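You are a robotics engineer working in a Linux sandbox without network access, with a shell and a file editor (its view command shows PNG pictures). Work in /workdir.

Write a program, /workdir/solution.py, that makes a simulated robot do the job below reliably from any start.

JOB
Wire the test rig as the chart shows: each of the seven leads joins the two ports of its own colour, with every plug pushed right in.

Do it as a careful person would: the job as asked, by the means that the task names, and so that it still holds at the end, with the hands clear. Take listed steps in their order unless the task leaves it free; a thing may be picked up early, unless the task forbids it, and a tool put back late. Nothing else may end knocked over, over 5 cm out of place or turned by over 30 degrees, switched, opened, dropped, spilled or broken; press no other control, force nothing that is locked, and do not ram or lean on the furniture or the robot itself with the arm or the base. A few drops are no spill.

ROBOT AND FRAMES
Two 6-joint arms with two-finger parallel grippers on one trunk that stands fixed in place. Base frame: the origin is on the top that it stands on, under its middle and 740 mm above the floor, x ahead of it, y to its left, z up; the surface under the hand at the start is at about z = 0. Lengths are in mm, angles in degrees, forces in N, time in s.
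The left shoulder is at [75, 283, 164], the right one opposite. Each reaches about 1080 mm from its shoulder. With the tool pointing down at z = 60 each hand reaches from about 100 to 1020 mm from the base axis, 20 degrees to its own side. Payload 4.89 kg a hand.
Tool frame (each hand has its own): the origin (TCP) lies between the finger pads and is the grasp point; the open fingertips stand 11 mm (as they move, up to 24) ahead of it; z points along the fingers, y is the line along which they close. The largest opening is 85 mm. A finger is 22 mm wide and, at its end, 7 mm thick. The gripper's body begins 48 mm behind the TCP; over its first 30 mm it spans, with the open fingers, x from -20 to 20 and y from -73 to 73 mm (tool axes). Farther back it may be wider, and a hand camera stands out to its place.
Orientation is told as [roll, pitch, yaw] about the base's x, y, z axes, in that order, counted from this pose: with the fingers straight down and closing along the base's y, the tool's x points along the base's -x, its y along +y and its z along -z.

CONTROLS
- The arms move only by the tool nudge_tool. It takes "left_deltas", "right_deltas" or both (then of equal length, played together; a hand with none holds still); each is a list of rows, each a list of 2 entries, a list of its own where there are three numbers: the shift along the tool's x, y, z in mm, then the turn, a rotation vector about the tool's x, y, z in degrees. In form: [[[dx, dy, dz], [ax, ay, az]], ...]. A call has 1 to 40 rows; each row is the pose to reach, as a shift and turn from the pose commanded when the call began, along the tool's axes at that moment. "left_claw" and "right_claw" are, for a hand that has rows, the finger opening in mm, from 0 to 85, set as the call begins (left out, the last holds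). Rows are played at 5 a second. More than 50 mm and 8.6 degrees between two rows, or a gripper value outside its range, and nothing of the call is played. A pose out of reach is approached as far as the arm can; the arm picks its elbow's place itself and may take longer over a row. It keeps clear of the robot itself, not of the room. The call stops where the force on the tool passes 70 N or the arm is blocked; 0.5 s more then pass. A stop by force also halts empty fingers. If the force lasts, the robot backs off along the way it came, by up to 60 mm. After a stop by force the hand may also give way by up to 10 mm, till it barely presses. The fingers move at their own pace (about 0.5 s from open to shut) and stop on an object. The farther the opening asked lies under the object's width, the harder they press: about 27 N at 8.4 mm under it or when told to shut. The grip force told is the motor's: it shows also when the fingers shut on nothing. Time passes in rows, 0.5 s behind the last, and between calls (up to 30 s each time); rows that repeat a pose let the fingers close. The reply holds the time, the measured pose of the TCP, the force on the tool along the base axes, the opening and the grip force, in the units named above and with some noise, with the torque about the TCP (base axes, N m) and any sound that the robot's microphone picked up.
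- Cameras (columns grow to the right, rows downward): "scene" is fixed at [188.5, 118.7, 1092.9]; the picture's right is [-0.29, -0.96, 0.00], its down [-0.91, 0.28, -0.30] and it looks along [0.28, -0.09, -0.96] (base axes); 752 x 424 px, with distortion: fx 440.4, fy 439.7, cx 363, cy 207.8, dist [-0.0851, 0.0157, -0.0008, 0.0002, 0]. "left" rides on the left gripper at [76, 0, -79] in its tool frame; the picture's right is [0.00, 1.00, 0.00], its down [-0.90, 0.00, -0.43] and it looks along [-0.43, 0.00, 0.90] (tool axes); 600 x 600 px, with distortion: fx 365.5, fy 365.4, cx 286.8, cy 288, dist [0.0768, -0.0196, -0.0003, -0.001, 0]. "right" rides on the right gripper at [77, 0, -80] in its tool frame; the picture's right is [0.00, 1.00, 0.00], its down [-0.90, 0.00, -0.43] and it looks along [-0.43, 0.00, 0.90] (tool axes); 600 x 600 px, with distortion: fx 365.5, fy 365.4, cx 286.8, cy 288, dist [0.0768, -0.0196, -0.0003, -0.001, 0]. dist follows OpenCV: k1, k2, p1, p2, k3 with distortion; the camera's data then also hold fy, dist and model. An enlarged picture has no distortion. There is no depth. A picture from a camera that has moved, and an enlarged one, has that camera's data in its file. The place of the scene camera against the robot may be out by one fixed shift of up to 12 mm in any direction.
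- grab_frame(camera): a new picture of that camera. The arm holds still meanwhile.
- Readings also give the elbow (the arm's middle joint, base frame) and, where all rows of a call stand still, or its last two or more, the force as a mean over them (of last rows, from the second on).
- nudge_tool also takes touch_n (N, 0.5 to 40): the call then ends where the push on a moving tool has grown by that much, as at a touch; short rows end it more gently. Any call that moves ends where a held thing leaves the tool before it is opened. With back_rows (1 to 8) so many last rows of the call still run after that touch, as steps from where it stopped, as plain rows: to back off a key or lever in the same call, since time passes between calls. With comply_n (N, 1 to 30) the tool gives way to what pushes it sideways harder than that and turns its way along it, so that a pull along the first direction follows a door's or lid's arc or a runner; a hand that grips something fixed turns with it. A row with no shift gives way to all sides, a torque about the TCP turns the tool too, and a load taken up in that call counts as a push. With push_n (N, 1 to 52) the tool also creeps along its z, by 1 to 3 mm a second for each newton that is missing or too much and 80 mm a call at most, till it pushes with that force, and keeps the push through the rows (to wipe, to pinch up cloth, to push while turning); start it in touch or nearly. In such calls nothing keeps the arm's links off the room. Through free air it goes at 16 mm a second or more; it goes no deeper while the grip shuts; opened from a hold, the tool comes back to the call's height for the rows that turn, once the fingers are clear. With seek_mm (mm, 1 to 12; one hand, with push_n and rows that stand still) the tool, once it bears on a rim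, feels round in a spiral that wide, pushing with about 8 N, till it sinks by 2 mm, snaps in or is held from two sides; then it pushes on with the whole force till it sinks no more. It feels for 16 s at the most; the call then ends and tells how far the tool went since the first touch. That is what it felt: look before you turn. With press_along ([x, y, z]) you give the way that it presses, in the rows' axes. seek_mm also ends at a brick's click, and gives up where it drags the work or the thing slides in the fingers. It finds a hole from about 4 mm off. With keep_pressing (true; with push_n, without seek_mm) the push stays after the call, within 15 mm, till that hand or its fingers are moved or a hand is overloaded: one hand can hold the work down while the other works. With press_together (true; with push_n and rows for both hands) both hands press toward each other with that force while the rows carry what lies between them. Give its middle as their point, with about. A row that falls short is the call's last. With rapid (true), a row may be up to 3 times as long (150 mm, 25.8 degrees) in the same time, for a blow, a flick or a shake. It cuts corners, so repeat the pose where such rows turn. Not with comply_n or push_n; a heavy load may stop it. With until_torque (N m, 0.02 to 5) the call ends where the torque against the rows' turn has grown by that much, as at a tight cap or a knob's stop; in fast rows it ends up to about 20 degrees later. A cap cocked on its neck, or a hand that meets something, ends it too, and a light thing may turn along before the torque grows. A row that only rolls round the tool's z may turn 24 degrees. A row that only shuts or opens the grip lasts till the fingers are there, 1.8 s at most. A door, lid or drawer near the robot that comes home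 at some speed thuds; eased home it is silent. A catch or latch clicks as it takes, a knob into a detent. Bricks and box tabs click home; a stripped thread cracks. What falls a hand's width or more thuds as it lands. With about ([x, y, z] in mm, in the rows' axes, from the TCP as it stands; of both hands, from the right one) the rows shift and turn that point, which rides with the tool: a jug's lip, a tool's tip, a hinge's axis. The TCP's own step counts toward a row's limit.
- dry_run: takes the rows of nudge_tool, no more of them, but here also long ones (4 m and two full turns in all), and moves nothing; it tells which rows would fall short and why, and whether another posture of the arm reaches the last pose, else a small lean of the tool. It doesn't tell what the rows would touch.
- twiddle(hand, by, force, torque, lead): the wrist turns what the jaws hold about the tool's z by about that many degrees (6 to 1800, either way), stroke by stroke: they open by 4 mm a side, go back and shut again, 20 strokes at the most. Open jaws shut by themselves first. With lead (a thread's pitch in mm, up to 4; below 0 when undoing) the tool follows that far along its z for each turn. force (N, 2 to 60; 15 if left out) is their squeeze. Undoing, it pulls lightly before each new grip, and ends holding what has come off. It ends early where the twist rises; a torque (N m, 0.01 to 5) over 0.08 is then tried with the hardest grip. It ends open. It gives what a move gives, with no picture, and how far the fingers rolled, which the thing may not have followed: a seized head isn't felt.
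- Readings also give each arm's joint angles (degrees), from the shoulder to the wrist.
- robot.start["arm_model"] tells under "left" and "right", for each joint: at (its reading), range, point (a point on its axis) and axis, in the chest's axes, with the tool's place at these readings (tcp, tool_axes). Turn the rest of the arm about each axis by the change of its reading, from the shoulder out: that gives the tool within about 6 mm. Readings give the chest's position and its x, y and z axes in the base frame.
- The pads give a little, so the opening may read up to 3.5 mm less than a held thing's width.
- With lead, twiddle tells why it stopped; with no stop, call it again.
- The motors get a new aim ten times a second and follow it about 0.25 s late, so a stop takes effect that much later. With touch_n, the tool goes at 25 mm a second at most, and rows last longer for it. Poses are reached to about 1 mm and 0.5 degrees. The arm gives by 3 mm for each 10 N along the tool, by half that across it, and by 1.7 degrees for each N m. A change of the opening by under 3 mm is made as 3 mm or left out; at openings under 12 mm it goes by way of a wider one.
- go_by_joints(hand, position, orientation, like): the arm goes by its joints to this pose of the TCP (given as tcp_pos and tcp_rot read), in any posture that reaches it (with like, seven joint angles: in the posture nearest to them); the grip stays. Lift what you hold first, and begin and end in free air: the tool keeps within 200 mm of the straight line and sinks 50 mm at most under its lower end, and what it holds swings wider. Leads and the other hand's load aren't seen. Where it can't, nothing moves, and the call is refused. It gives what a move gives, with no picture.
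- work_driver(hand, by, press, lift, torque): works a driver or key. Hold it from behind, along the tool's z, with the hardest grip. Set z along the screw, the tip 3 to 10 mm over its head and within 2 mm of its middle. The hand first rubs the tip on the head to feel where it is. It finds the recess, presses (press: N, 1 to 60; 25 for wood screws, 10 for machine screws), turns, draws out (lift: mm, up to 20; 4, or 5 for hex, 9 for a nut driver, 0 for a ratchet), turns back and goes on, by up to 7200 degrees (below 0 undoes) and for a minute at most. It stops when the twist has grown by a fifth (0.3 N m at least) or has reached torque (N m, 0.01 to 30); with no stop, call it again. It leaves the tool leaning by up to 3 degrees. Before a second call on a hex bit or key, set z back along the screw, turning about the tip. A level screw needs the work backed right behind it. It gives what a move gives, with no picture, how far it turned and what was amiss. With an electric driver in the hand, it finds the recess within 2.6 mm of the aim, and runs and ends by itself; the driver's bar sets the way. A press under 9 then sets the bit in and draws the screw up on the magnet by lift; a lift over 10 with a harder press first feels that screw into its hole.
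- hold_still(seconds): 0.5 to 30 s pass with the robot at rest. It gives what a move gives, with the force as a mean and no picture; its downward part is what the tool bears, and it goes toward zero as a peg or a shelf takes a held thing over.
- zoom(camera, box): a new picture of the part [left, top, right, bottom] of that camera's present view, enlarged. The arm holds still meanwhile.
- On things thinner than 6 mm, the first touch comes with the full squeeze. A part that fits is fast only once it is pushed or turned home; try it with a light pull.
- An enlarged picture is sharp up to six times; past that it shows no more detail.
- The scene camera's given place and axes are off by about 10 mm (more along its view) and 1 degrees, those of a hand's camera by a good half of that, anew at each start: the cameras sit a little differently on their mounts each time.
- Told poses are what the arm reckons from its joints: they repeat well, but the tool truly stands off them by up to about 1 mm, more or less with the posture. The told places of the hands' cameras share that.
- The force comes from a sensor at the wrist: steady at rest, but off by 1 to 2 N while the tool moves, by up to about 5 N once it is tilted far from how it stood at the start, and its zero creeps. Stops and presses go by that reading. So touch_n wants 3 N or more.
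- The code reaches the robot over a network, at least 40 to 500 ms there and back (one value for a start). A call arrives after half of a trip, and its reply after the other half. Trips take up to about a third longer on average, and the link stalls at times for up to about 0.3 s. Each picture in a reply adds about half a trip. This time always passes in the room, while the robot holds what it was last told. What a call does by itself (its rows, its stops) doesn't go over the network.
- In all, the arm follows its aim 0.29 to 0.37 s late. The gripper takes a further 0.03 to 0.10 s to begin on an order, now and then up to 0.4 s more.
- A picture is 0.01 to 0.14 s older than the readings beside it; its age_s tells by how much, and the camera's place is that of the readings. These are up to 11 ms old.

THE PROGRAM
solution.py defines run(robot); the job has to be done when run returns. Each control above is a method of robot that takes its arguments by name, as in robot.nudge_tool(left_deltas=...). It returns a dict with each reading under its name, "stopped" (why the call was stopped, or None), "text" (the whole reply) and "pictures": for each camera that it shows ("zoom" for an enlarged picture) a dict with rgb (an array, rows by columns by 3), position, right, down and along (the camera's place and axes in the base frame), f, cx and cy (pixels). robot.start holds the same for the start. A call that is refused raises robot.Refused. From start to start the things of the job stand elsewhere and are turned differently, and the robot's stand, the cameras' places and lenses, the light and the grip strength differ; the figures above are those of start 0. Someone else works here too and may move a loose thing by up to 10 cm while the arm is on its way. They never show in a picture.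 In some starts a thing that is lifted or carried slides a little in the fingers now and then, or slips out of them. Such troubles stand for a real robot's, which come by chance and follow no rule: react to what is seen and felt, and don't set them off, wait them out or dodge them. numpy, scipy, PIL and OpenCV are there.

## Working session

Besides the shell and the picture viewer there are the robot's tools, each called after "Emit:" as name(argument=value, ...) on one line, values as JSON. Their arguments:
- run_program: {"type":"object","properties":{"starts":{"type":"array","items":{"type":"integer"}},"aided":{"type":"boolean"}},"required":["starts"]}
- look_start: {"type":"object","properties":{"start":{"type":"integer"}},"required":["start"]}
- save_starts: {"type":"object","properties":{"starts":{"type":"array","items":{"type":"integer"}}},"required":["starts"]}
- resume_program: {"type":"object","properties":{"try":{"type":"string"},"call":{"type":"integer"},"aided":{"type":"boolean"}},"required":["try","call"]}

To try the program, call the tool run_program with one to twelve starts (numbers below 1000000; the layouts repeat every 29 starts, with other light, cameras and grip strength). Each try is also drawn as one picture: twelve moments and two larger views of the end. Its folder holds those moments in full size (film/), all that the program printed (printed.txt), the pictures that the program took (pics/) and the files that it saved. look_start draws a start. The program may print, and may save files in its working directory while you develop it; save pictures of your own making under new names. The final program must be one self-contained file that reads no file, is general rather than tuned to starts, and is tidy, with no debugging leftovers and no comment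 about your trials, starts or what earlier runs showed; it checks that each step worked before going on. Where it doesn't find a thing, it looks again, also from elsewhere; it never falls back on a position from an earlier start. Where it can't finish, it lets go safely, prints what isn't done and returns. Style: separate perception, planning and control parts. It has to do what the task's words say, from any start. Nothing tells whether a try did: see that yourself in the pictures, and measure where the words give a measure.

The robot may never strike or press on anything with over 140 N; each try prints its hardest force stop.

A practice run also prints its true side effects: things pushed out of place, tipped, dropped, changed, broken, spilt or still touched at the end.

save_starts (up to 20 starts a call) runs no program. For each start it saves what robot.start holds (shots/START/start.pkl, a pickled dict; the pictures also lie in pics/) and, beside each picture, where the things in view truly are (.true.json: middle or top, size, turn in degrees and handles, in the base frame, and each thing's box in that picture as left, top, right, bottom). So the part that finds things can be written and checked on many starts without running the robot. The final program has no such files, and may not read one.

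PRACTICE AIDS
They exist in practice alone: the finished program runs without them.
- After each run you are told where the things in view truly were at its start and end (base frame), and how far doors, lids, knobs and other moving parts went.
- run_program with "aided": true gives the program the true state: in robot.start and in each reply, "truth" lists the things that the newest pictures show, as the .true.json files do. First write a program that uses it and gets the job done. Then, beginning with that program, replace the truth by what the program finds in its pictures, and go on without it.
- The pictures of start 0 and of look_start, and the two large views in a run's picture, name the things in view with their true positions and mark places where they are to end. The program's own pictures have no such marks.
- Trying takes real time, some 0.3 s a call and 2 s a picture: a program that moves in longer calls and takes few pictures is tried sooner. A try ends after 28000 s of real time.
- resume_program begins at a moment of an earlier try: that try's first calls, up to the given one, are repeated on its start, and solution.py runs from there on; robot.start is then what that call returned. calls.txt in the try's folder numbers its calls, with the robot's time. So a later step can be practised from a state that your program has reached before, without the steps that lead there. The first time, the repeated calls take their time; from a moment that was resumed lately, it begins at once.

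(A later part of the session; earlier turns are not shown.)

```bash
cd /workdir && cat src/30_table.py src/35_fit.py
```

```text
# =============================================================================
# Perception: the leads on the table
# =============================================================================

@dataclass(eq=False)
class Plug:
    """A plug: the middle of its body's front end, and the direction in which it points."""
    colour: str
    front: np.ndarray
    yaw: float
    score: float = 1.0

    @property
    def kind(self):
        return KINDS[self.colour]

    @property
    def middle(self):
        return self.at(-BODY / 2)

    def at(self, ahead):
        return self.front + ahead * heading(self.yaw)


def disc(radius):
    return cv2.getStructuringElement(cv2.MORPH_ELLIPSE, (2 * radius + 1,) * 2)


def blobs(strength, low, high, edge=0.35):
    """The patches whose peak strength lies above low to high, each out to where it has faded."""
    peak = cv2.dilate(strength.astype(np.float32), disc(3)) + 1e-6
    return ramp(strength / peak, edge, edge + 0.3) * ramp(peak, low, high)


def lead_colours(image, valid):
    """How much each cell of a top view looks like each lead, going by the table's colour round it."""
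    rows, columns = image.shape[:2]
    nearest = ndimage.distance_transform_edt(~valid, return_distances=False, return_indices=True)
    filled = np.where(valid[..., None], image, cv2.blur(image, (9, 9))[tuple(nearest)])
    padded = np.pad(filled.astype(np.uint8), ((30, 30), (30, 30), (0, 0)), mode="reflect")
    table = cv2.medianBlur(padded, 61)[30:30 + rows, 30:30 + columns].astype(np.float32) + 4.0
    ratio = (cv2.GaussianBlur(image, (0, 0), 0.5) + 4.0) / table
    hue, saturation = hue_and_saturation(ratio)
    chroma = saturation * np.sqrt(ratio.max(2))
    nearest_hue = np.abs(wrap(hue[..., None] - np.array(list(HUES.values())))).argmin(2)
    shares = {name: blobs(chroma * (nearest_hue == index), 0.19, 0.27) for index, name in enumerate(HUES)}
    grey = 1.0 - np.minimum(sum(shares.values()), 1.0)
    light = ratio.mean(2)
    headroom = np.clip(256.0 / table.mean(2) - 1.0, 0.06, 0.3)
    shine = grey * np.maximum(light - 1.0, 0.0) / headroom
    crisp = (shine > 0.5) * (light - cv2.GaussianBlur(light, (0, 0), 2.0)) / headroom
    shares["white"] = blobs(shine, 0.55, 0.75, 0.2) * ramp(cv2.dilate(crisp, disc(5)), 0.15, 0.25)
    dark = grey * (1.0 - light)
    shares["black"] = cv2.morphologyEx(ramp(dark, 0.38, 0.52) * ramp(cv2.dilate(dark, disc(5)), 0.56, 0.64),
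                                       cv2.MORPH_CLOSE, disc(2))
    return {name: (share * valid).astype(np.float32) for name, share in shares.items()}


def plug_template(kind):
    """Weights over a plug's surroundings, in mm cells: plus on its colour, minus where that ends."""
    width = kind.width
    along, across = np.meshgrid(np.arange(-48.0, 22.0), np.abs(steps(width / 2 + 4.0, 1.0)), indexing="ij")
    body = (along > -BODY) & (along < -kind.collar)
    behind = along < -BODY
    regions = ((1.0, body & (across < 2.5)),
               (2.0, body & (across > 2.5) & (across < width / 2 - 0.2)),
               (0.5, behind & (across < 2.5)),
               (-1.0, body & (across > width / 2 + 0.2)),
               (-0.7, behind & (across > 3.5) & (across < width / 2 + 1)),
               (-0.7, (along > 0) & (along < 6) & (across > 2.5) & (across < width / 2 + 1)),
               (-0.7, (along > kind.pin_length + 1) & (across < 2.5)))
    weights = sum(weight * region / region.sum() for weight, region in regions)
    return (weights / np.abs(weights).sum()).astype(np.float32)


@dataclass
class Layer:
    """Values over a level plane, in cells of a millimetre."""
    origin: np.ndarray
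    cells: np.ndarray

    def read(self, points):
        """The values at a two-dimensional grid of points."""
        cells = (points[..., 1::-1] - self.origin[1::-1]).astype(np.float32)
        return cv2.remap(self.cells, cells, None, cv2.INTER_LINEAR)

    def blurred(self, sigma):
        return Layer(self.origin, cv2.GaussianBlur(self.cells, (0, 0), sigma))

    def total(self, points, yaw, along, across):
        """For each of the points, the sum over the cells at these offsets from it."""
        offsets = plane_grid(np.zeros(3), heading(yaw), heading(yaw + 90.0), along, across).reshape(1, -1, 3)
        return self.read(np.reshape(points, (-1, 1, 3)) + offsets).sum(1)


@dataclass
class Surroundings:
    """Where there may be something near a plug."""
    lying: Layer
    hanging: Layer
    foreign: Layer                  # at any height, and not of the plug's own lead


class Table:
    """The leads in front of the rig, as seen in pictures from above."""

    BITS = {name: 1 << index for index, name in enumerate(KINDS)}
    ANY_LEAD, SEEN, BARE, BESIDE = 127, 128, 256, 512

    def __init__(self, views, corner, far_corner):
        self.origin = np.array([*corner, 4.0])
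        counts = np.subtract(far_corner, corner).astype(int)
        grid = plane_grid(self.origin, AHEAD, LEFT, *map(np.arange, counts))
        sums, weights = np.zeros((2, len(KINDS), *counts), np.float32)
        self.marks = []             # for each picture, its camera's place and the bits of each cell
        for view in views:
            image, inside = view.sample(grid)
            valid = inside & ~view.behind_fingers(grid)
            if not valid.any():
                continue
            part = ndimage.find_objects(valid.astype(np.uint8))[0]
            shares = lead_colours(image[part], valid[part])
            bare = 1.0 - np.minimum(sum(shares.values()), 1.0)
            weight = valid[part] * np.exp(-np.sum((grid[part] - view.place)[..., :2] ** 2, 2) / 130.0 ** 2)
            bits = np.zeros(counts, np.uint16)
            for index, name in enumerate(KINDS):
                sums[index][part] += weight * (shares[name] - bare)
                weights[index][part] += weight * np.maximum(shares[name] + bare, 0.1)
                bits[part] |= cv2.dilate((shares[name] > 0.35).astype(np.uint16), disc(1)) * self.BITS[name]
            bits = np.where(bits, bits, self.BARE) | self.SEEN | self.BESIDE
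            self.marks.append((view.place, (bits * valid).astype(np.uint16)))
        # Plus one for the colour, minus one for the bare table, zero where something may cover it.
        self.evidence = {name: Layer(self.origin, cells) for name, cells in zip(KINDS, sums / (weights + 1e-6))}

    def match(self, colour, middle, yaws, reach):
        """The plug that fits best with its body near a point."""
        kind = KINDS[colour]
        template = plug_template(kind)
        along = np.arange(-48.0 - reach, 22.0 + reach) + BODY / 2
        across = steps(template.shape[1] // 2 + reach, 1.0)
        fits = np.array([cv2.matchTemplate(
            self.evidence[colour].read(plane_grid(middle, heading(yaw), heading(yaw + 90.0), along, across)),
            template, cv2.TM_CCORR) for yaw in yaws])
        i, j, k = np.add(np.unravel_index(fits[1:-1, 1:-1, 1:-1].argmax(), np.subtract(fits.shape, 2)), 1)
        yaw = yaws[i] + (yaws[1] - yaws[0]) * peak_offset(*fits[i - 1:i + 2, j, k])
        front = (middle + (j - reach + BODY / 2 + peak_offset(*fits[i, j - 1:j + 2, k])) * heading(yaw)
                 + (k - reach + peak_offset(*fits[i, j, k - 1:k + 2])) * heading(yaw + 90.0))
        return Plug(colour, np.array([*front[:2], kind.height / 2]), float(wrap(yaw)), float(fits[i, j, k]))

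    def plugs(self, colour):
        """What may be loose plugs of a colour, the clearest first."""
        thick = cv2.GaussianBlur(np.maximum(self.evidence[colour].cells, 0.0), (0, 0), 4.0)
        rows, columns = np.nonzero((thick == ndimage.maximum_filter(thick, 17)) & (thick > 0.36))
        found = []
        for i in np.argsort(-thick[rows, columns])[:12]:
            rough = self.match(colour, self.origin + [rows[i], columns[i], 0.0], steps(190, 10.0), 11)
            found.append(self.match(colour, rough.middle, rough.yaw + steps(10, 2.0), 4))
        plugs = []
        for plug in sorted(found, key=lambda plug: -plug.score):
            if plug.score > 0.35 and all(np.linalg.norm(plug.middle - other.middle) > 10 for other in plugs):
                plugs.append(plug)
        return plugs

    def trace_cord(self, plug, length, step=4.0):
        """Points along the cord behind a plug, each with the direction that leads to the plug."""
        evidence = self.evidence[plug.colour].blurred(1.0)
        point, yaw, trace = plug.at(-BODY - BOOT), plug.yaw, []
        bends = steps(30, 3.0)
        for _ in range(int(length / step)):
            rays = point - heading(yaw + bends)[:, None] * np.arange(2.0, 15.0, 2.0)[None, :, None]
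            fits = evidence.read(rays).mean(1)
            best = np.argmax(fits - 0.2 * (bends / 30) ** 2)
            if fits[best] < -0.3:
                break
            yaw += bends[best]
            point = point - step * heading(yaw)
            trace.append((np.array([*point[:2], CORD / 2]), yaw))
        return trace

    def marks_round(self, plug):
        """The pictures' marks, with the plug's outline struck out of BESIDE."""
        kind = plug.kind
        corners = np.array([plug.at(along) + side * (kind.width / 2 + 2.5) * heading(plug.yaw + 90.0) + up * UP
                            for along in (-BODY - BOOT, kind.pin_length + 2.0) for side in (-1, 1)
                            for up in (-0.4 * kind.height, 0.5 * kind.height)])
        for place, bits in self.marks:
            on_plane = place + (corners - place) * (self.origin[2] - place[2]) / (corners[:, 2:] - place[2])
            outline = cv2.convexHull(np.rint(on_plane - self.origin)[:, 1::-1].astype(np.int32))
            yield place, bits & cv2.fillConvexPoly(np.full(bits.shape, 1023, np.uint16), outline, 1023 - self.BESIDE)

    def surroundings(self, plug, radius=170):
        """Carve out, height by height, all the room through which some picture shows the bare table."""
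        marks = list(self.marks_round(plug))
        origin, size = plug.middle - radius, (2 * radius, 2 * radius)
        lying, hanging, foreign = np.zeros((3, *size), bool)
        for height in np.arange(2.0, PORT_HEIGHT + 5.0, 2.0):
            once, twice = np.zeros((2, *size), np.uint16)
            for place, bits in marks:
                scale = (place[2] - self.origin[2]) / (place[2] - height)
                x, y, _ = place + (origin - place) * scale - self.origin
                bits = cv2.warpAffine(bits, np.array([[scale, 0, y], [0, scale, x]]), size,
                                      flags=cv2.INTER_NEAREST | cv2.WARP_INVERSE_MAP)
                twice |= once & bits
                once |= bits
            leads = np.where(twice & self.SEEN, twice, once) & self.ANY_LEAD
            leads[(once & self.BARE > 0) | (once & self.BESIDE == 0)] = 0
            unseen = once & self.SEEN == 0
            (lying if height < SLIDE - 2.0 else hanging)[unseen | (leads > 0)] = True
            foreign |= unseen | (leads | self.BITS[plug.colour] != self.BITS[plug.colour])
        return Surroundings(*(Layer(origin, cells.astype(np.float32)) for cells in (lying, hanging, foreign)))


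# =============================================================================
# Perception: a plug from close by
# =============================================================================

def plug_parts(kind):
    """Cord, boot, body, collar and pin in the plug's own frame, each as sections from a rear rim on."""
    def section(x, width, height, rounding=None):
        angles = np.radians(np.arange(0, 360, 15) + 7.5)
        circle, half = np.column_stack([np.cos(angles), np.sin(angles)]), np.array([width, height]) / 2
        rim = circle * half if rounding is None else np.sign(circle) * (half - rounding) + rounding * circle
        return np.column_stack([np.full(len(rim), x), rim])

    rear, bevel = -BODY - BOOT, 0.9
    body = [section(x, kind.width - inset, kind.height - inset, 1.2 if kind.flat else None) for x, inset in
            ((bevel - BODY, 0.0), (-BODY, 2 * bevel), (-kind.collar - bevel, 0.0), (-kind.collar, 2 * bevel))]
    collar = [section(x, kind.width - 0.7, kind.height - 0.7) for x in (-kind.collar, 0.0)]
    pin = [section(x, kind.pin_width - inset, kind.pin_height - inset, 0.3 if kind.flat else None)
           for x, inset in ((0.0, 0.0), (kind.pin_length - bevel, 0.0), (kind.pin_length, bevel))]
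    return ([[section(x, CORD, CORD) for x in (rear - 25.0, rear)],
             [section(x, size, size) for x, size in zip((rear, -BODY), BOOT_WIDTHS)], body]
            + [collar] * bool(kind.collar) + [pin])


def plug_edges(view, kind, front, axes):
    """Points on the plug's edges as seen from behind, in its own frame, with their normals in the picture."""
    points, normals, nearer = [], [], []
    for sections in plug_parts(kind):
        for corners in (sections[0], np.vstack(sections)):
            pixels = view.project(front + corners @ axes.T).astype(np.float32)
            order = cv2.convexHull(pixels, returnPoints=False)[:, 0]
            ends = np.r_[order, order[0]]
            lengths = np.linalg.norm(np.diff(corners[ends], axis=0), axis=1)
            tangents = np.diff(pixels[ends], axis=0)
            tangents /= np.linalg.norm(tangents, axis=1, keepdims=True) + 1e-9
            run = np.r_[0.0, np.cumsum(np.minimum(lengths, 12.0))]
            for distance in np.arange(0.2, run[-1], 0.6) if nearer else []:
                k = np.searchsorted(run, distance) - 1
                share = (distance - run[k]) / (run[k + 1] - run[k])
                pixel = (1 - share) * pixels[ends[k]] + share * pixels[ends[k + 1]]
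                if all(cv2.pointPolygonTest(hull, tuple(map(float, pixel)), True) < -2 for hull in nearer):
                    points.append((1 - share) * corners[ends[k]] + share * corners[ends[k + 1]])
                    normals.append([tangents[k, 1], -tangents[k, 0]])
        nearer.append(pixels[order])
    return np.array(points), np.array(normals)


def nudged(front, axes, change):
    """A plug's pose after a shift along its axes, then a pitch and a yaw about its body's middle."""
    turned = axes @ turn([0.0, *change[3:]])
    return front + axes @ change[:3] + (turned - axes)[:, 0] * BODY / 2, turned


def fit_plug(view, kind, front, axes, spread):
    """The pose near the given one that lays the plug's edges onto the picture's, and how well it does."""
    image = cv2.GaussianBlur(np.log(view.rgb.astype(np.float32) + 20.0), (0, 0), 1.5)
    slopes = [cv2.Sobel(image, -1, *order) / 8 for order in ((1, 0), (0, 1))]
    scale = view.focal[0] / np.linalg.norm(front - view.place)
    offsets = steps(10.0, 0.05)
    random = np.random.default_rng(0)
    spread, total = np.array(spread, float), np.zeros(5)
    for narrowing in (1.0, 0.25):
        points, normals = plug_edges(view, kind, *nudged(front, axes, total))

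        def pixels_after(change):
            place, turned = nudged(front, axes, total + change)
            return view.project(place + points @ turned.T)

        pixels = pixels_after(np.zeros(5))
        rates = np.array([np.sum((pixels_after(unit) - pixels) * normals, 1) for unit in np.eye(5)]) / scale
        lines = (pixels[:, None] + scale * offsets[None, :, None] * normals[:, None]).astype(np.float32)
        along_x, along_y = (cv2.remap(slope, lines, None, cv2.INTER_LINEAR) for slope in slopes)
        edges = np.linalg.norm(along_x * normals[:, None, :1] + along_y * normals[:, None, 1:], axis=2) * scale
        edges = edges / (edges + 0.5)
        best, reach = np.zeros(5), spread * narrowing
        for blur, count in ((8, 6000), (5, 2000), (3, 1000), (2, 1000), (1, 1000), (1, 1000)):
            smooth = ndimage.gaussian_filter1d(edges, max(blur * narrowing, 1.0), axis=1)
            changes = best + reach * random.standard_normal((count, 5))
            cells = np.clip(np.rint(changes @ rates / 0.05).astype(int) + len(offsets) // 2, 0, len(offsets) - 1)
            fits = smooth[np.arange(len(points)), cells].mean(1)
            scores = fits - 0.004 * np.sum(((total + changes) / spread) ** 2, 1)
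            best, quality = changes[scores.argmax()], fits[scores.argmax()]
            reach = np.minimum(reach, [1.0, 1.0, 1.0, 3.0, 3.0]) / 2
        total = total + best
    return (*nudged(front, axes, total), float(quality))


def fit_lying_plug(view, kind, front, axes, spread, table_z):
    """As fit_plug, for a plug whose body rests on the table with its lower end."""
    for narrowing in (1.0, 0.3):
        front, axes, quality = fit_plug(view, kind, front, axes, np.multiply(spread, narrowing))
        ray = front - view.place
        lowest = min(front[2], front[2] - BODY * axes[2, 0]) - kind.height / 2
        front = front + ray * (table_z - lowest) / ray[2]
    return front, axes, quality


def fit_plug_in_port(view, port):
    """As fit_plug, for a plug that is all or part of the way into a port."""
    kind = KINDS[port.colour]
    body = replace(kind, pin_length=1.0)
    fits = []
    for share, droop in ((0.0, 0.0), (0.3, 0.0), (0.6, 2.0), (0.85, 6.0)):
        axes = turn([0.0, -droop, 0.0])
        front = port.place - share * kind.pin_length * axes[:, 0]
        fits.append(fit_plug(view, body, front, axes, (1.2, 0.5, 0.1 + share / 2, 0.3 + 4 * share, 1.0 + 3 * share)))
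    return max(fits, key=lambda fit: fit[2])
```

```bash
cd /workdir && cat src/40_room.py src/50_plan.py
```

```text
# =============================================================================
# Planning: room for the arms
# =============================================================================

def arm_joints(side, place, axes):
    """Where the elbow and the forearm's end are for a pose of the tool, and how far the arm is stretched."""
    outward = OUTWARD[side]
    foot = ARM_FOOT * [1.0, outward, 1.0]
    wrist = place - WRIST[2] * axes[:, 2] - foot
    offset = np.arcsin(min(TOOL_OFFSET / np.hypot(*wrist[:2]), 1.0))
    yaw = np.degrees(np.arctan2(wrist[1], wrist[0]) + outward * offset)
    ahead, left = heading(yaw), heading(yaw + 90.0)
    link = np.cross(axes[:, 2], left)
    end = wrist - WRIST[1] * link / np.linalg.norm(link) + WRIST[0] * outward * left
    span = np.hypot(end @ ahead, end[2])
    bend = np.arccos(np.clip((UPPER_ARM ** 2 + span ** 2 - FOREARM ** 2) / (2 * UPPER_ARM * span), -1, 1))
    rise = np.arctan2(end[2], end @ ahead) + bend
    elbow = UPPER_ARM * (np.cos(rise) * ahead + np.sin(rise) * UP) + (end @ left) * left
    return foot + elbow, foot + end, span


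def finger_outline(opening, sign):
    """Corner points of one finger with its links, in the tool frame."""
    inner = opening / 2 - 0.5
    levels = [(FINGER_HALF + 1, FINGER_THICK + 2, FINGER_TIP + 1), (FINGER_HALF + 4, 24.0, 5.0), (20.0, 45.0, -40.0)]
    return np.array([[a * x, sign * y, z] for x, thick, z in levels for a in (-1, 1) for y in (inner, inner + thick)])


def hand_sections(opening):
    """The hand from the wrist to the fingertips: the tool's z, with the half widths along x and y there."""
    half = opening / 2
    return np.array([(-150.0, 45, 45), (-78.0, 38, 45), (-48.0, 20, 73), (-15.0, 20, half + 32),
                     (5.0, FINGER_HALF, half + 20), (FINGER_TIP, FINGER_HALF, half + FINGER_THICK)])


def hand_outline(opening):
    """Corner points of the fingers, the gripper's body and its camera, in the tool frame."""
    boxes = [(0.0, *section) for section in hand_sections(opening)] + [(LENS[0], LENS[2] + 10, 25, 25)]
    return np.array([[middle + a * x, b * y, z] for middle, z, x, y in boxes for a in (-1, 1) for b in (-1, 1)])


def camera_on(target, distance, axes):
    """The tool pose that puts the target in the middle of the hand's picture."""
    return target - axes @ (LENS + distance * LENS_AXIS), axes


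class Room:
    """What one arm has to keep off: the rig, the plugs in it, and the wall or the rack at its side."""

    def __init__(self, side, port_map, filled):
        self.side, self.map, self.filled = side, port_map, filled

    def end(self):
        """The y of the outermost port."""
        return max((port.place[1] for port in self.map.ports), key=lambda y: y * OUTWARD[self.side])

    def clears_side(self, place, axes):
        elbow, wrist, _ = arm_joints(self.side, place, axes)
        limit = self.end() * OUTWARD[self.side] + SIDE_ROOM
        if self.side == "left" and elbow[1] + 68.0 > limit:
            return False
        return wrist[1] * OUTWARD[self.side] + 75.0 < limit

    def clears_rig(self, place, axes, opening, height=RIG_HEIGHT):
        points = place + hand_outline(opening) @ axes.T
        return not np.any((points[:, 0] > self.map.face_x - 3.5) & (points[:, 2] < height))

    def clears_plugs(self, place, axes, opening):
        sections = hand_sections(opening).T
        for port in self.filled:
            if abs(port.place[1] - place[1]) < 90.0:
                half = KINDS[port.colour].width / 2
                points = port.place + [(-back, side * min(half, 41.0 - back), up) for back in (8, 18, 28, 38)
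                                       for side in (-1, 0, 1) for up in (-4, 4)]
                x, y, z = ((points - place) @ axes).T
                if np.any((np.abs(x) < np.interp(z, *sections[:2]) + 2.0) & (z < FINGER_TIP + 2.0)
                          & (np.abs(y) < np.interp(z, *sections[::2]) + 2.0)):
                    return False
        return True

    def allows(self, place, axes, opening):
        """Whether the hand can work at that pose."""
        return (self.clears_rig(place, axes, opening) and arm_joints(self.side, place, axes)[2] > LEAST_SPAN
                and self.clears_side(place, axes) and self.clears_plugs(place, axes, opening))

    def nearest_fit(self, place, axes):
        """A pose to look from, shifted toward the home lane as far as the arm needs."""
        place = np.array(place, float)
        lane = HOME_LANE * OUTWARD[self.side] + WRIST[2] * axes[1, 2]
        for y in np.linspace(place[1], lane, 20):
            place[1] = y
            if self.clears_side(place, axes):
                break
        return place, axes


# =============================================================================
# Planning: what to take next, how, and where to bring it
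# =============================================================================

@dataclass
class Hold:
    """A way to take hold of something that lies on the table."""
    point: np.ndarray               # on the thing's axis, midway between the pads
    yaw: float
    tilt: float
    opening: float
    cost: float = 0.0
    entry: np.ndarray = field(default_factory=lambda: np.zeros(3))      # to where nothing hangs in the way

    def pose(self, lift=0.0, offset=0.0):
        """The tool's pose with the fingertips that far above the table."""
        axes = attitude(self.tilt, self.yaw)
        lean = np.radians(self.tilt)
        height = FINGER_TIP * np.cos(lean) + (FINGER_HALF - 1.0) * abs(np.sin(lean))
        return self.point - axes[:, 2] * (height - self.point[2]) / np.cos(lean) + lift * UP + offset, axes


@dataclass
class Step:
    """Take a plug, and either put it into a port or lay it down where it is easier to take."""
    plug: Plug
    hold: Hold
    cost: float
    port: Port = None
    goal: Hold = None


def pose_at_port(port, setback, tilt, lift=0.0):
    """The tool's pose with the fingers round a plug that is right in, that far behind its body's front."""
    kind = KINDS[port.colour]
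    hold = Hold(np.array([port.place[0] - setback, port.place[1], kind.height / 2]), 0.0, tilt, kind.width)
    return hold.pose(port.place[2] - kind.height / 2 + lift)


class Planner:
    """Plans for one loose plug. Costs are in square millimetres of things in the way, or as much in trouble."""

    def __init__(self, room, table, plug, failures):
        self.room, self.table, self.plug = room, table, plug
        self.near = table.surroundings(plug)
        self.failures = [step for step in failures if step.plug.colour == plug.colour]

    def footing(self, point, yaw, width):
        """The opening with which the fingers meet the least on the table, and its cost."""
        options = []
        for gap in (5.0, 3.5, 2.0):
            across = np.arange(width / 2 + 2.0, width / 2 + gap + FINGER_THICK + 0.5)
            area = self.near.lying.total(point, yaw, steps(FINGER_HALF, 1.0), np.r_[-across, across])[0]
            options.append((area + 5.0 - gap, width + 2 * gap))
        cost, opening = min(options)
        tried = sum(np.linalg.norm(step.hold.point - point) < 5.0 for step in self.failures)
        return opening, cost + 15.0 * tried

    def entries(self, point, yaw):
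        """Offsets at which shut fingers can come down, and the plug can go up, past the hanging cords."""
        plug, hanging = self.plug, self.near.hanging
        offsets = plane_grid(np.zeros(3), heading(yaw), heading(yaw + 90.0), steps(36, 6.0), steps(36, 4.0))
        tip = plug.at(plug.kind.pin_length)
        offsets = offsets[offsets[..., 0] < max(self.room.map.face_x - 30.0 - tip[0], 0.1)]
        costs = (0.15 * np.linalg.norm(offsets, axis=1)
                 + 0.30 * hanging.total(point + offsets, yaw, steps(12, 1.0), steps(7, 1.0))
                 + 0.03 * hanging.total(point + offsets, yaw, steps(15, 1.0), steps(13, 1.0))
                 + 0.05 * hanging.total(plug.front + offsets, plug.yaw, np.arange(-BODY, plug.kind.pin_length),
                                        steps(plug.kind.width / 2, 1.0)))
        return [(costs[index], offsets[index]) for index in np.argsort(costs)[:40]]

    def workable(self, holds):
        """The holds that the arm has room for, each with its way in, the cheapest first."""
        entries, found = {}, []
        for hold in sorted(holds, key=lambda hold: hold.cost):
            if len(found) == 4:
                break
            if not all(self.room.allows(*hold.pose(lift), hold.opening) for lift in (0.0, SLIDE)):
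                continue
            spot = (*hold.point, hold.yaw)
            if spot not in entries:
                entries[spot] = self.entries(hold.point, hold.yaw)
            for cost, entry in entries[spot]:
                if all(self.room.allows(*hold.pose(LOW, entry * share), hold.opening) for share in (1.0, 0.5)):
                    found.append(replace(hold, cost=hold.cost + cost, entry=entry))
                    break
        return sorted(found, key=lambda hold: hold.cost)

    def insertion(self, port):
        """The best way to put the plug into the port, if there is one."""
        plug, kind, holds = self.plug, self.plug.kind, []
        for setback in (16.0, 19.0, 22.0, 25.0, 28.0):
            opening, cost = self.footing(plug.at(-setback), plug.yaw, kind.width)
            holds += [Hold(plug.at(-setback), plug.yaw, tilt, opening, cost + abs(tilt - 13) / 4 + abs(setback - 20) / 2)
                      for tilt in (0, 4, 8, 12, 17, 22)
                      if self.room.clears_rig(*pose_at_port(port, setback, tilt), kind.width + 8.0, kind.overhead)]
        tried = sum(np.linalg.norm(step.plug.middle - plug.middle) < 30.0 for step in self.failures if step.port)
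        return next((Step(plug, hold, hold.cost + 12.0 * tried, port=port) for hold in self.workable(holds)), None)

    def shift(self):
        """The best way to bring the plug to a better place, by its body or by its cord, if there is one."""
        plug = self.plug
        spots = [(plug.at(-setback), plug.yaw, plug.kind.width, abs(setback - 16) / 4) for setback in range(4, 33, 4)]
        spots += [(point, yaw, CORD + 3.0, 12.0 + index)
                  for index, (point, yaw) in enumerate(self.table.trace_cord(plug, 120.0)[2::2])]
        holds = []
        for point, yaw, width, extra in spots:
            opening, cost = self.footing(point, yaw, width)
            holds += [Hold(point, wrap(yaw + half_turn), tilt, opening, cost + extra + abs(tilt) / 5)
                      for half_turn in (0.0, 180.0) if abs(wrap(yaw + half_turn)) < 110.0
                      for tilt in (20, 10, 0, -10, -20, -30)]
        return min(filter(None, map(self.shift_with, self.workable(holds))), key=lambda step: step.cost, default=None)

    def shift_with(self, hold):
        """The step that brings the plug to the freest place that this hold can bring it to."""
        plug = self.plug
        offsets = plane_grid(np.zeros(3), AHEAD, LEFT, steps(120, 10.0), steps(80, 10.0)).reshape(-1, 3)
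        lengths = np.linalg.norm(offsets, axis=1)
        lead = np.linalg.norm(hold.point - plug.middle)
        if lead > BODY:             # held by its cord, the plug trails behind the hand
            pulls = (lengths > 45.0) & (lengths < 85.0) & (offsets @ (hold.point - plug.middle) > 0.3 * lengths * lead)
            offsets, lengths, swing = offsets[pulls], lengths[pulls], 0.0
            middles = hold.point + offsets * (1.0 - lead / lengths[:, None])
            yaws = np.degrees(np.arctan2(-offsets[:, 1], -offsets[:, 0]))
        else:
            offsets, lengths = offsets[lengths > 25.0], lengths[lengths > 25.0]
            swing = float(np.clip(-plug.yaw, -30.0, 30.0))
            middles, yaws = plug.middle + offsets, np.full(len(offsets), plug.yaw + swing)
        crowding = (self.near.foreign.blurred(14.0).read(middles[None])[0]
                    + 0.3 * self.near.lying.blurred(14.0).read(middles[None])[0])
        costs = 60.0 * crowding + 0.03 * lengths + np.abs(yaws) / 30.0
        for index in np.argsort(costs):
            goal = replace(hold, point=hold.point + offsets[index], yaw=hold.yaw + swing)
            later = Hold(middles[index] - 15.0 * AHEAD, yaws[index], 12, plug.kind.width + 10.0)
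            if (middles[index, 0] < self.room.map.face_x - 60.0 and self.room.allows(*later.pose(), later.opening)
                    and self.room.allows(*goal.pose(), goal.opening)):
                return Step(plug, hold, 20.0 + hold.cost + costs[index], goal=goal)
        return None


def harm(step, loose):
    """How much the cord that will hang from the step's port gets in the way of the other loose plugs."""
    return sum(6.0 * np.exp(-((plug.middle[1] - step.port.place[1]) / 22.0) ** 2)
               for plug in loose if plug is not step.plug)


def next_step(rooms, table, loose, free, failures):
    """The step to take now. A plug that can't go in from where it lies is moved before it gets hemmed in."""
    options = []
    for colour, ports in free.items():
        plugs = sorted((plug for plug in loose if plug.colour == colour), key=lambda plug: -plug.middle[1])
        if len(plugs) < len(ports):
            ports = sorted(ports, key=lambda port: sum(abs(port.place[1] - plug.middle[1]) for plug in plugs))
        for plug, port in zip(plugs, ports):
            planner = Planner(rooms[colour], table, plug, failures)
            step = planner.insertion(port)
            if step:
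                options.append((step.cost + harm(step, loose), step))
            shift = planner.shift() if not step or step.cost > 20.0 else None
            if shift:
                options.append((shift.cost if step else shift.cost - 35.0, shift))
    return min(options, key=lambda option: option[0], default=(None, None))[1]
```

```bash
cd /workdir && cat src/60_control.py src/65_handle.py
```

```text
# =============================================================================
# Control: the hands
# =============================================================================

class Setback(Exception):
    """A step didn't work; the job goes on from a new look."""


class Mirage(Setback):
    """From close by there is no plug where the view from above showed one."""


class Hand:
    """One arm with its gripper and camera. It keeps track of the pose that was last commanded."""

    def __init__(self, robot, side, filled):
        self.robot, self.side = robot, side
        self.reply = robot.start
        self.aim, self.aim_axes = self.pose()
        self.map = PortMap()
        self.room = Room(side, self.map, filled)
        self.sounds = []

    def pose(self):
        return np.array(self.reply[self.side + "_tcp_pos"], float), from_rpy(self.reply[self.side + "_tcp_rot"])

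    @property
    def force(self):
        return np.array(self.reply[self.side + "_contact_force"], float)

    @property
    def opening(self):
        return float(self.reply[self.side + "_gripper_width"])

    def path(self, poses, step):
        """Poses no more than a step apart, from the present aim through the given ones."""
        path = [(self.aim, self.aim_axes)]
        for place, axes in poses:
            start, start_axes = path[-1]
            shift, swing = np.asarray(place, float) - start, turn_between(start_axes, axes)
            count = int(np.ceil(max(np.linalg.norm(shift) / step, np.linalg.norm(swing) / 8.0, 1e-3)))
            path += [(start + shift * k / count, start_axes @ turn(swing * k / count)) for k in range(1, count + 1)]
        return path[1:]

    def rows(self, path):
        return [[(self.aim_axes.T @ (place - self.aim)).tolist(), turn_between(self.aim_axes, axes).tolist()]
                for place, axes in path]

    def route(self, goal):
        """Poses that lead to the goal without brushing the rig, by a detour in front of it if need be."""
        for stand_off in (0.0, 60.0, 90.0, 120.0):
            poses = [([min(place[0], self.map.face_x - stand_off), *place[1:]], axes)
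                     for place, axes in ((self.aim, self.aim_axes), goal) if stand_off] + [goal]
            if all(self.room.clears_rig(place, axes, self.opening) for place, axes in self.path(poses, 15.0)[2:-2]):
                break
        return poses

    def reaches(self, *poses):
        text = self.robot.dry_run(**{self.side + "_deltas": self.rows(poses)})["text"]
        return "fall short" not in text

    def move(self, *poses, step=40.0, opening=None, touch=None):
        """Go through the poses, or hold still. Tells whether the last pose was reached."""
        path = self.path(poses or [(self.aim, self.aim_axes)], step)
        options = {} if touch is None else {"touch_n": touch}
        if opening is not None:
            options[self.side + "_claw"] = float(opening)
        for first in range(0, len(path), 40):
            part = path[first:first + 40]
            reply = self.robot.nudge_tool(**{self.side + "_deltas": self.rows(part)}, **options)
            if not self.take_in(reply, part):
                return False
        return True

    def must_move(self, *poses, **options):
        if not self.move(*poses, **options):
            raise Setback(self.reply["stopped"] or "the pose is out of reach")

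    def set_fingers(self, opening):
        """Open or shut the fingers where they are, without pushing on anything."""
        place = self.pose()[0] if np.linalg.norm(self.force) > 4.0 else self.aim
        self.move(*[(place, self.aim_axes)] * 2, opening=opening)

    def seek(self, force, width):
        """Feel round for a hole ahead, and press into it."""
        reply = self.robot.nudge_tool(**{self.side + "_deltas": [[[0, 0, 0], [0, 0, 0]]] * 3}, push_n=force,
                                      seek_mm=width, press_along=(self.aim_axes.T @ AHEAD).tolist())
        self.take_in(reply, [self.pose()])
        self.aim, self.aim_axes = self.pose()

    def take_in(self, reply, path):
        """Bring the aim up to date after a call that played the path."""
        self.reply = reply
        self.sounds += [str(reply["heard"])] if "heard" in reply else []
        place, axes = self.pose()
        if reply["stopped"] and "row's line" in reply["stopped"]:
            fine = self.path(path, 0.1)
            self.aim, self.aim_axes = min(fine, key=lambda pose: np.linalg.norm(pose[0] - place))
            return False
        if reply["stopped"] or self.side + " hand out of reach" in reply["text"]:
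            self.aim, self.aim_axes = place, axes
            return False
        self.aim, self.aim_axes = path[-1]
        if np.linalg.norm(self.force) < 5.0:
            share = 1.0 if np.linalg.norm(place - self.aim) > 2.0 else 0.2
            self.aim = self.aim + share * (place - self.aim)
            self.aim_axes = self.aim_axes @ turn(share * turn_between(self.aim_axes, axes))
        return True

    def view_of(self, picture):
        place, axes = self.pose()
        fingers = [place + finger_outline(self.opening, sign) @ axes.T for sign in (-1, 1)]
        return View(picture, self.map.mount, fingers)

    def look(self):
        return self.view_of(self.robot.grab_frame(camera=self.side)["pictures"][self.side])

    def look_closely(self, point, radius):
        """An enlarged picture of what lies within the radius of a point."""
        picture = self.robot.start["pictures"][self.side]
        place, axes = self.pose()
        start_place = np.array(self.robot.start[self.side + "_tcp_pos"], float)
        start_axes = from_rpy(self.robot.start[self.side + "_tcp_rot"])
        as_at_start = start_place + start_axes @ axes.T @ (point - place)
        view = View(picture, self.map.mount)
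        size = view.rgb.shape[0]
        half = np.clip(radius * view.focal[0] / np.linalg.norm(as_at_start - view.place), size / 12, size / 2)
        middle = np.clip(view.project(as_at_start), half, size - half)
        box = [int(v) for v in (*(middle - half), *(middle + half))]
        return self.view_of(self.robot.zoom(camera=self.side, box=box)["pictures"]["zoom"])


def move_together(goals):
    """Move several hands at once, each through its own poses, with open fingers."""
    paths = {hand: hand.path(poses, 40.0) for hand, poses in goals.items()}
    length = max(len(path) for path in paths.values())
    options = {}
    for hand, path in paths.items():
        options[hand.side + "_deltas"] = hand.rows(path + path[-1:] * (length - len(path)))
        options[hand.side + "_claw"] = 85.0
    reply = next(iter(goals)).robot.nudge_tool(**options)
    return all([hand.take_in(reply, path) for hand, path in paths.items()])


# =============================================================================
# Control: handling a plug
# =============================================================================

SURE = 0.34                         # the least quality of a fit that shows a plug


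@dataclass
class Grasp:
    """How a plug sits in the hand: its front and its axes in the tool frame."""
    kind: Kind
    front: np.ndarray
    axes: np.ndarray

    @classmethod
    def of(cls, hand, kind, front, axes):
        place, tool_axes = hand.pose()
        return cls(kind, tool_axes.T @ (front - place), tool_axes.T @ axes)

    def plug_pose(self, hand):
        place, axes = hand.pose()
        return place + axes @ self.front, axes @ self.axes

    def tool_pose(self, front):
        """The tool's pose that puts the plug's front there, pointing at the rig."""
        return front - self.axes.T @ self.front, self.axes.T

    def depth(self, hand, port):
        """How far the pin's tip is into the port, unless the plug has slid."""
        return self.plug_pose(hand)[0][0] + self.kind.pin_length - port.place[0]


def reach_in(hand, hold):
    """Come down shut where nothing hangs, go across, and open, which pushes hanging cords aside."""
    hand.must_move(*hand.route(hold.pose(HIGH, hold.entry)), opening=0.0)
    hand.must_move(hold.pose(SLIDE, hold.entry), hold.pose(SLIDE), step=8.0, touch=7.0)
    hand.set_fingers(hold.opening)


def grip(hand, hold, leeway):
    """Feel down to the table and shut the fingers just above it."""
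    hand.must_move(hold.pose(SLIDE - 4.0))
    hand.move(hold.pose(-3.0), step=2.0, touch=4.0)
    if hand.pose()[0][2] - hold.pose()[0][2] > leeway:
        raise Setback("a finger landed on something")
    hand.move((hand.aim + 0.8 * UP, hand.aim_axes))
    hand.set_fingers(0.0)
    if hand.opening < CORD / 2:
        raise Setback("the fingers shut on nothing")


def take(hand, plug, hold):
    """Grip a plug by its body, and see how it sits in the fingers."""
    kind, table_z = plug.kind, hand.map.table_z()
    reach_in(hand, hold)
    front, axes, quality = fit_lying_plug(hand.look_closely(plug.middle, 36.0), kind, plug.front,
                                          turn(plug.yaw * UP), (2.0, 2.0, 0.05, 2.5, 4.0), table_z)
    if quality < SURE:
        raise Mirage("no plug lies there")
    seen = Plug(plug.colour, front, np.degrees(np.arctan2(axes[1, 0], axes[0, 0])))
    point = seen.at(-np.linalg.norm(hold.point - plug.front))
    grip(hand, replace(hold, point=np.array([*point[:2], hold.point[2]]), yaw=seen.yaw), leeway=2.0)
    if abs(hand.opening - kind.width) > 1.5:
        raise Setback("the fingers hold something else than the plug's body")
    place, tool_axes = hand.pose()
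    front = front - tool_axes[:, 1] * (tool_axes[:, 1] @ (front - place))
    front, axes, quality = fit_lying_plug(hand.look_closely(seen.at(-10.0), 26.0), kind, front, axes,
                                          (1.5, 1.0, 0.05, 2.0, 1.0), table_z)
    if quality < SURE:
        raise Setback("the plug isn't between the fingers")
    return Grasp.of(hand, kind, front, axes)


def lift_out(hand, hold):
    """Bring what the hand holds out from under the hanging cords, and up."""
    place, axes = hand.aim, hand.aim_axes
    hand.must_move(*[(place + offset, axes) for offset in (LOW * UP, LOW * UP + hold.entry, HIGH * UP + hold.entry)],
                   step=8.0, touch=7.0)


def lay_down(hand, hold, offset=0.0):
    """Lower what the hand holds until it is on the table, and let go."""
    hand.move(hold.pose(1.5, offset), step=6.0, touch=5.0)
    let_go(hand)


def let_go(hand):
    """Open the fingers a little and rise out of the cords."""
    hand.set_fingers(max(hand.opening + 8.0, 14.0))
    rise = max(HIGH + FINGER_TIP + 30.0 - hand.aim[2], 10.0)
    hand.move((hand.aim + rise * UP - 6.0 * AHEAD, hand.aim_axes), step=15.0, touch=10.0)


def line_up(hand, grasp, port, gap):
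    """Hold the plug on the port's axis, with its pin's tip that far from the port."""
    front = port.place - (grasp.kind.pin_length + gap) * AHEAD
    hand.must_move(grasp.tool_pose(front), step=8.0, touch=8.0)
    for _ in range(3):
        error = (grasp.plug_pose(hand)[0] - front) * (LEFT + UP)
        if np.abs(error).max() < 0.35:
            break
        hand.move((hand.aim - error, hand.aim_axes))


def look_again(hand, grasp):
    """The grasp as it is now; a plug may slide in the fingers on its way."""
    front, axes = grasp.plug_pose(hand)
    view = hand.look_closely(front - 10.0 * axes[:, 0], 30.0)
    unmoved = fit_plug(view, grasp.kind, front, axes, (0.3, 0.3, 0.05, 0.5, 0.5))
    moved = fit_plug(view, grasp.kind, front, axes, (3.0, 0.5, 1.5, 6.0, 1.0))
    if max(moved[2], unmoved[2]) < SURE:
        raise Setback("the plug has slipped")
    return Grasp.of(hand, grasp.kind, *moved[:2]) if moved[2] > unmoved[2] + 0.08 else grasp


def start_in(hand, grasp, port):
    """Put the pin into the port's mouth."""
    for attempt in range(2):
        hand.move((hand.aim + (5.0 - grasp.depth(hand, port)) * AHEAD, hand.aim_axes), step=1.5, touch=12.0)
        if grasp.depth(hand, port) > 2.5:
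            return
        if attempt == 0:
            hand.seek(force=10.0, width=4.0)
    raise Setback("the pin doesn't find the hole")


def push_home(hand, grasp, port):
    """Push harder and harder until the plug snaps in. The arm gives way, so more travel is more force."""
    home = np.array([grasp.tool_pose(port.place)[0][0], *hand.aim[1:]])
    for beyond in (3.5, 6.0, 8.5, 11.0, 13.5, 16.0):
        if "snap" in hand.sounds or grasp.depth(hand, port) > grasp.kind.pin_length + 4.0 or hand.force[0] < -42.0:
            break
        hand.move((home + beyond * AHEAD, hand.aim_axes), step=1.5)
    return "snap" in hand.sounds


def plug_in(hand, step):
    """Take a plug and put it into its port. Tells whether it was heard to snap home."""
    hold, port = step.hold, step.port
    grasp = take(hand, step.plug, hold)
    lift_out(hand, hold)
    waiting = grasp.tool_pose(port.place - (grasp.kind.pin_length + 32.0) * AHEAD + 22.0 * UP)
    try:
        hand.must_move(*hand.route(waiting), step=10.0, touch=8.0)
        line_up(hand, grasp, port, 8.0)
        seen = look_again(hand, grasp)
        if seen is not grasp:
            grasp = seen
            line_up(hand, grasp, port, 8.0)
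        hand.sounds.clear()
        start_in(hand, grasp, port)
    except Setback:
        if hand.opening > CORD / 2:
            back = hand.aim + min(waiting[0][0] - hand.aim[0], 0.0) * AHEAD
            hand.move((back, hand.aim_axes), ([*back[:2], waiting[0][2]], hand.aim_axes), step=10.0, touch=25.0)
            hand.move(*hand.route(hold.pose(HIGH, hold.entry)), step=10.0, touch=8.0)
            lay_down(hand, hold, hold.entry)
        raise
    snapped = push_home(hand, grasp, port)
    let_go(hand)
    return snapped


def shift_plug(hand, step):
    """Carry a plug to a better place, or drag it there by its cord."""
    hold, goal = step.hold, step.goal
    reach_in(hand, hold)
    grip(hand, hold, leeway=5.0)
    if hand.opening > CORD + 3.0:
        lift_out(hand, hold)
        hand.move(goal.pose(HIGH), step=10.0, touch=7.0)
    else:
        hand.move(hold.pose(LOW / 2), goal.pose(LOW / 2), step=8.0, touch=6.0)
    lay_down(hand, goal, (hand.aim - goal.pose()[0]) * (AHEAD + LEFT))


def look_at_port(hand, port):
    """The front and the axes of the plug in a port, or None if the port is empty."""
    hand.must_move(*hand.route(pose_at_port(port, 24.0, 17, lift=24.0)), opening=KINDS[port.colour].width + 14.0)
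    front, axes, quality = fit_plug_in_port(hand.look_closely(port.place - 18.0 * AHEAD, 32.0), port)
    return (front, axes) if quality > SURE else None


def push_again(hand, port, front, axes):
    """Grip a plug that is part of the way in, and push. Tells whether it was heard to snap home."""
    kind = KINDS[port.colour]
    place, tool_axes = pose_at_port(port, 24.0, 17)
    place = place + (front - 24.0 * axes[:, 0]) - (port.place - 24.0 * AHEAD)
    hand.must_move((place + 15.0 * UP, tool_axes), (place, tool_axes), step=5.0, touch=6.0, opening=kind.width + 9.0)
    grasp = Grasp.of(hand, kind, front, axes)
    hand.set_fingers(0.0)
    hand.sounds.clear()
    hand.move(grasp.tool_pose(np.array([front[0], *port.place[1:]])), step=2.0, touch=10.0)
    snapped = push_home(hand, grasp, port)
    let_go(hand)
    return snapped
```

```bash
cd /workdir && cat src/70_ports.py src/80_work.py src/90_run.py; cat build.py; cat dev.py
```

```text
# =============================================================================
# The job
# =============================================================================

def first_look(hands):
    """Look ahead from the home lanes until both cameras have seen ports."""
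    lanes = {hand: HOME_LANE * OUTWARD[hand.side] for hand in hands}
    move_together({hand: [([hand.aim[0] - 40.0, lanes[hand], hand.aim[2]], attitude())] for hand in hands})
    for x, z, tilt in ((350.0, 230.0, 15), (420.0, 220.0, 25), (290.0, 220.0, 0), (500.0, 220.0, 30)):
        move_together({hand: [([x, lanes[hand], z], attitude(tilt))] for hand in hands})
        for hand in hands:
            hand.map.add(hand.look())
        if all(len(hand.map.ports) > 1 for hand in hands):
            return True
    return False


def calibrate(hands):
    """Look at the ports from many sides, which fixes both their places and the cameras' mounts."""
    stances = ((10, 0, 0, 280), (25, 0, 20, 250), (30, 25, 0, 250), (40, 0, 0, 230), (30, -25, 0, 250),
               (25, 0, -20, 250))
    for tilt, yaw, roll, distance in stances:
        goals = {}
        for hand in hands:
            outward = OUTWARD[hand.side]
            target = np.array([hand.map.face_x, hand.room.end() - 150.0 * outward, PORT_HEIGHT])
            pose = camera_on(target, distance, attitude(tilt, yaw * outward, roll * outward))
            goals[hand] = [hand.room.nearest_fit(*pose)]
        move_together(goals)
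        for hand in hands:
            hand.map.add(hand.look())


def rest_pose(hand):
    return hand.room.nearest_fit([hand.map.face_x - 80.0, hand.room.end(), 220.0], attitude())


def sweep_ports(hand):
    """Pass along the rig from its end inward, then back with a close look at each of the hand's ports."""
    def look_from(y, distance, height, tilt):
        hand.move(hand.room.nearest_fit([hand.map.face_x - distance, y, height], attitude(tilt)))
        hand.map.add(hand.look())

    colours, outward = SERVES[hand.side], OUTWARD[hand.side]
    for y in hand.room.end() - outward * np.arange(0.0, 600.0, 85.0):
        look_from(y, 55.0, 140.0, 20)
        if not hand.map.lacks(colours, sightings=3):
            break
    for y in sorted((p.place[1] for c in colours for p in hand.map.of_colour(c)), key=lambda y: y * outward):
        look_from(y, 55.0, 80.0, 12)
    hand.move(rest_pose(hand))


def find_ports(hands):
    if not first_look(hands):
        return False
    calibrate(hands)
    move_together({hand: [rest_pose(hand)] for hand in hands})
    for hand in hands:
        sweep_ports(hand)
    return True


def survey(hands, stance):
    """Pictures of the table from above. Each stance looks from other places."""
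    left, right = hands
    back, aside, height = ((28, 0, 225), (90, 45, 250), (40, -50, 190), (150, -20, 290))[stance % 4]
    views = []
    for insets in ((0.0, 330.0), (165.0, 165.0), (330.0, 0.0)):
        move_together({hand: hand.route(hand.room.nearest_fit(
            [hand.map.face_x - back, hand.room.end() - (inset + aside) * OUTWARD[hand.side], height], attitude(-25)))
            for hand, inset in zip(hands, insets)})
        views += [hand.look() for hand in hands]
    face = left.map.face_x
    return Table(views, (face - 340.0, right.room.end() - 190.0), (face - 10.0, left.room.end() + 190.0))


class Job:
    """Keeps track of which ports are wired, and works until all of them are seen to be."""

    def __init__(self, hands, filled):
        self.hands = hands
        self.hand_for = {colour: hand for hand in hands for colour in SERVES[hand.side]}
        self.ports = [port for colour, hand in self.hand_for.items() for port in hand.map.of_colour(colour)]
        self.filled = filled        # ports with a plug in them
        self.home = set()           # those whose plug is right in
        self.unsure = set()         # those that need a look
        self.failures, self.mirages = [], []

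    def make_way(self, hand):
        for other in self.hands:
            if other is not hand and abs(other.aim[1] - other.room.end()) > 70.0:
                other.move(*other.route(rest_pose(other)))

    def check(self, port):
        """Look at a port, and push its plug home if it is only part of the way in."""
        hand = self.hand_for[port.colour]
        self.make_way(hand)
        for attempt in range(4):
            plug = look_at_port(hand, port)
            (self.filled.add if plug else self.filled.discard)(port)
            right_in = plug and port.place[0] - plug[0][0] < (1.8 if port in self.home else 0.9)
            (self.home.add if right_in else self.home.discard)(port)
            if right_in or not plug or attempt == 3:
                break
            if push_again(hand, port, *plug):
                self.home.add(port)

    def loose_plugs(self, table, free):
        """For each colour, the clearest plugs on the table, as many as it has free ports."""
        loose = []
        for colour, ports in free.items():
            plugs = table.plugs(colour)
            for plug in plugs:
                plug.score -= 0.15 * sum(np.linalg.norm(plug.middle - other.middle) < 8.0 for other in self.mirages)
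            plugs.sort(key=lambda plug: -plug.score)
            loose += [plug for plug in plugs[:len(ports)] if plug.score > 0.52]
        return loose

    def plan(self, table):
        free = {}
        for port in self.ports:
            if port not in self.filled:
                free.setdefault(port.colour, []).append(port)
        rooms = {colour: hand.room for colour, hand in self.hand_for.items()}
        return next_step(rooms, table, self.loose_plugs(table, free), free, self.failures)

    def perform(self, step):
        hand = self.hand_for[step.plug.colour]
        self.make_way(hand)
        if not hand.reaches(step.hold.pose()):
            raise Setback("the plug is out of reach")
        if step.goal:
            self.failures.append(step)
            shift_plug(hand, step)
            return
        self.unsure.add(step.port)
        if plug_in(hand, step):
            self.unsure.remove(step.port)
            self.filled.add(step.port)
            self.home.add(step.port)

    def attempt(self, action, subject):
        """Do something; if it doesn't work, get the hands free again."""
        try:
            action(subject)
        except Setback as setback:
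            print("setback:", setback)
            if isinstance(subject, Step):
                self.failures.append(subject)
                self.mirages += [subject.plug] * isinstance(setback, Mirage)
            for hand in self.hands:
                if hand.aim[2] < HIGH + FINGER_TIP + 25.0:
                    let_go(hand)

    def check_ports(self, ports):
        for port in sorted(ports, key=lambda port: port.place[1]):
            self.attempt(self.check, port)
        self.unsure.clear()

    def work(self):
        stance = 0
        for _ in range(60):
            self.check_ports(self.unsure)
            if len(self.filled) == len(self.ports):
                self.check_ports(self.ports)
                if len(self.filled) == len(self.ports):
                    return
            step = self.plan(survey(self.hands, stance))
            if step:
                self.attempt(self.perform, step)
                continue
            stance += 1
            if stance == 9:
                return
            if stance % 4 == 2:
                self.unsure.update(self.ports)

    def undone(self):
        return [colour for colour in KINDS if sum(port.colour == colour for port in self.home) < 2]


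def run(robot):
    filled = set()
    hands = [Hand(robot, side, filled) for side in SERVES]
    if not find_ports(hands):
        print("Not done: the rig wasn't found.")
        return
    job = Job(hands, filled)
    job.work()
    move_together({hand: hand.route(rest_pose(hand)) for hand in hands})
    print("Not done: the leads " + ", ".join(job.undone()) if job.undone() else "All seven leads are plugged in.")
import sys,glob
dev=sys.argv[1:] 
src=''.join(open(f).read() for f in sorted(glob.glob('src/*.py')))
open('core.py','w').write(src)
if dev:
    src+='\n'+open('rec.py').read()
    for d in dev:
        if d!='rec': src+='\n'+open(d).read()
    src+='\n_run=run\ndef run(robot):\n    _run(Rec(robot))\n'
open('solution.py','w').write(src)
import pickle as _pk2, time as _tm
np.set_printoptions(precision=1,suppress=True,linewidth=220)
_out=open('notes.txt','w'); _N=[0]; _H=[]
def _say(*a): print('%4d'%_N[0],*a,file=_out,flush=True)
_put0=Rec._put
def _put(s,n,kw,r): _N[0]+=n!='start'; _put0(s,n,kw,r)
Rec._put=_put
def _ang(a): return np.array([np.degrees(np.arcsin(a[2,0])),np.degrees(np.arctan2(a[1,0],a[0,0]))])
def _wrap(name,after,owner=None):
    f=getattr(owner,name) if owner else globals()[name]
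    def g(*a,**k):
        try: r=f(*a,**k)
        except Setback as e: _say(' !',name,str(e)[:90]); raise
        after(r,*a); return r
    if owner: setattr(owner,name,g)
    else: globals()[name]=g
def _cal(r,hands):
    _H[:]=hands
    _pk2.dump({h.side:(h.map.mount,[(p.colour,p.place,len(p.sightings)) for p in h.map.ports]) for h in hands},open('cal.pkl','wb'))
    _say('cal',[(h.side,round(h.map.error,2),round(h.map.table_z(),2),h.map.lacks(SERVES[h.side],3)) for h in hands])
_wrap('find_ports',_cal)
def _plan(s,job,table):
    _pk2.dump((_N[0],[job.ports.index(p) for p in job.filled]),open('state.pkl','ab'))
    if not s: return _say('no step')
    h=s.hold; _say('STEP t%.0f'%_H[0].reply['time_s'],s.plug.colour,s.plug.front[:2],'yaw %.0f sc %.2f'%(s.plug.yaw,s.plug.score),('-> %.0f'%s.port.place[1]) if s.port else ('SHIFT',s.goal.point-h.point),'tilt',h.tilt,'open %.0f cost %.1f sb %.0f'%(h.opening,s.cost,np.linalg.norm(h.point-s.plug.front)),'entry',h.entry[:2])
_wrap('plan',_plan,Job)
_wrap('fit_lying_plug',lambda r,v,k,f,a,*_:_say('  fit',a.T@(r[0]-f),_ang(r[1])-[0,_ang(a)[1]],'q%.2f'%r[2]))
_wrap('grip',lambda r,h,hold,*_:_say('  grip z %.1f w %.1f'%(h.pose()[0][2]-hold.pose()[0][2],h.opening),h.reply[h.side+'_finger_force']))
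_fits=[]
_wrap('fit_plug',lambda r,v,k,f,a,s:_fits.append((a.T@(r[0]-f),_ang(r[1])-_ang(a),round(r[2],2))))
_wrap('look_again',lambda r,h,g:_say('  again',_fits[-2][2],*_fits[-1],'SLID' if r is not g else ''))
_wrap('start_in',lambda r,h,g,p:_say('  start %.1f'%g.depth(h,p),h.force))
_wrap('seek',lambda r,h:_say('  SEEK',h.force,h.reply['stopped']),Hand)
_mv=Hand.move; _tr=[]
def _move(s,*p,**k):
    r=_mv(s,*p,**k); _tr.append(round(-s.force[0])); return r
Hand.move=_move
_ph=push_home
def push_home(h,g,p):
    _tr.clear(); r=_ph(h,g,p); _say('  push',_tr,'over %.1f'%(g.depth(h,p)-g.kind.pin_length),h.force,h.sounds,'' if r else 'NOSNAP'); return r
_wrap('fit_plug_in_port',lambda r,v,p:_say('  port',p.colour,'%.0f'%p.place[1],r[0]-p.place,_ang(r[1]),'q%.2f'%r[2]))
for _n in('take','lift_out','reach_in','plug_in','shift_plug','push_again'): _wrap(_n,lambda *a:None)
```

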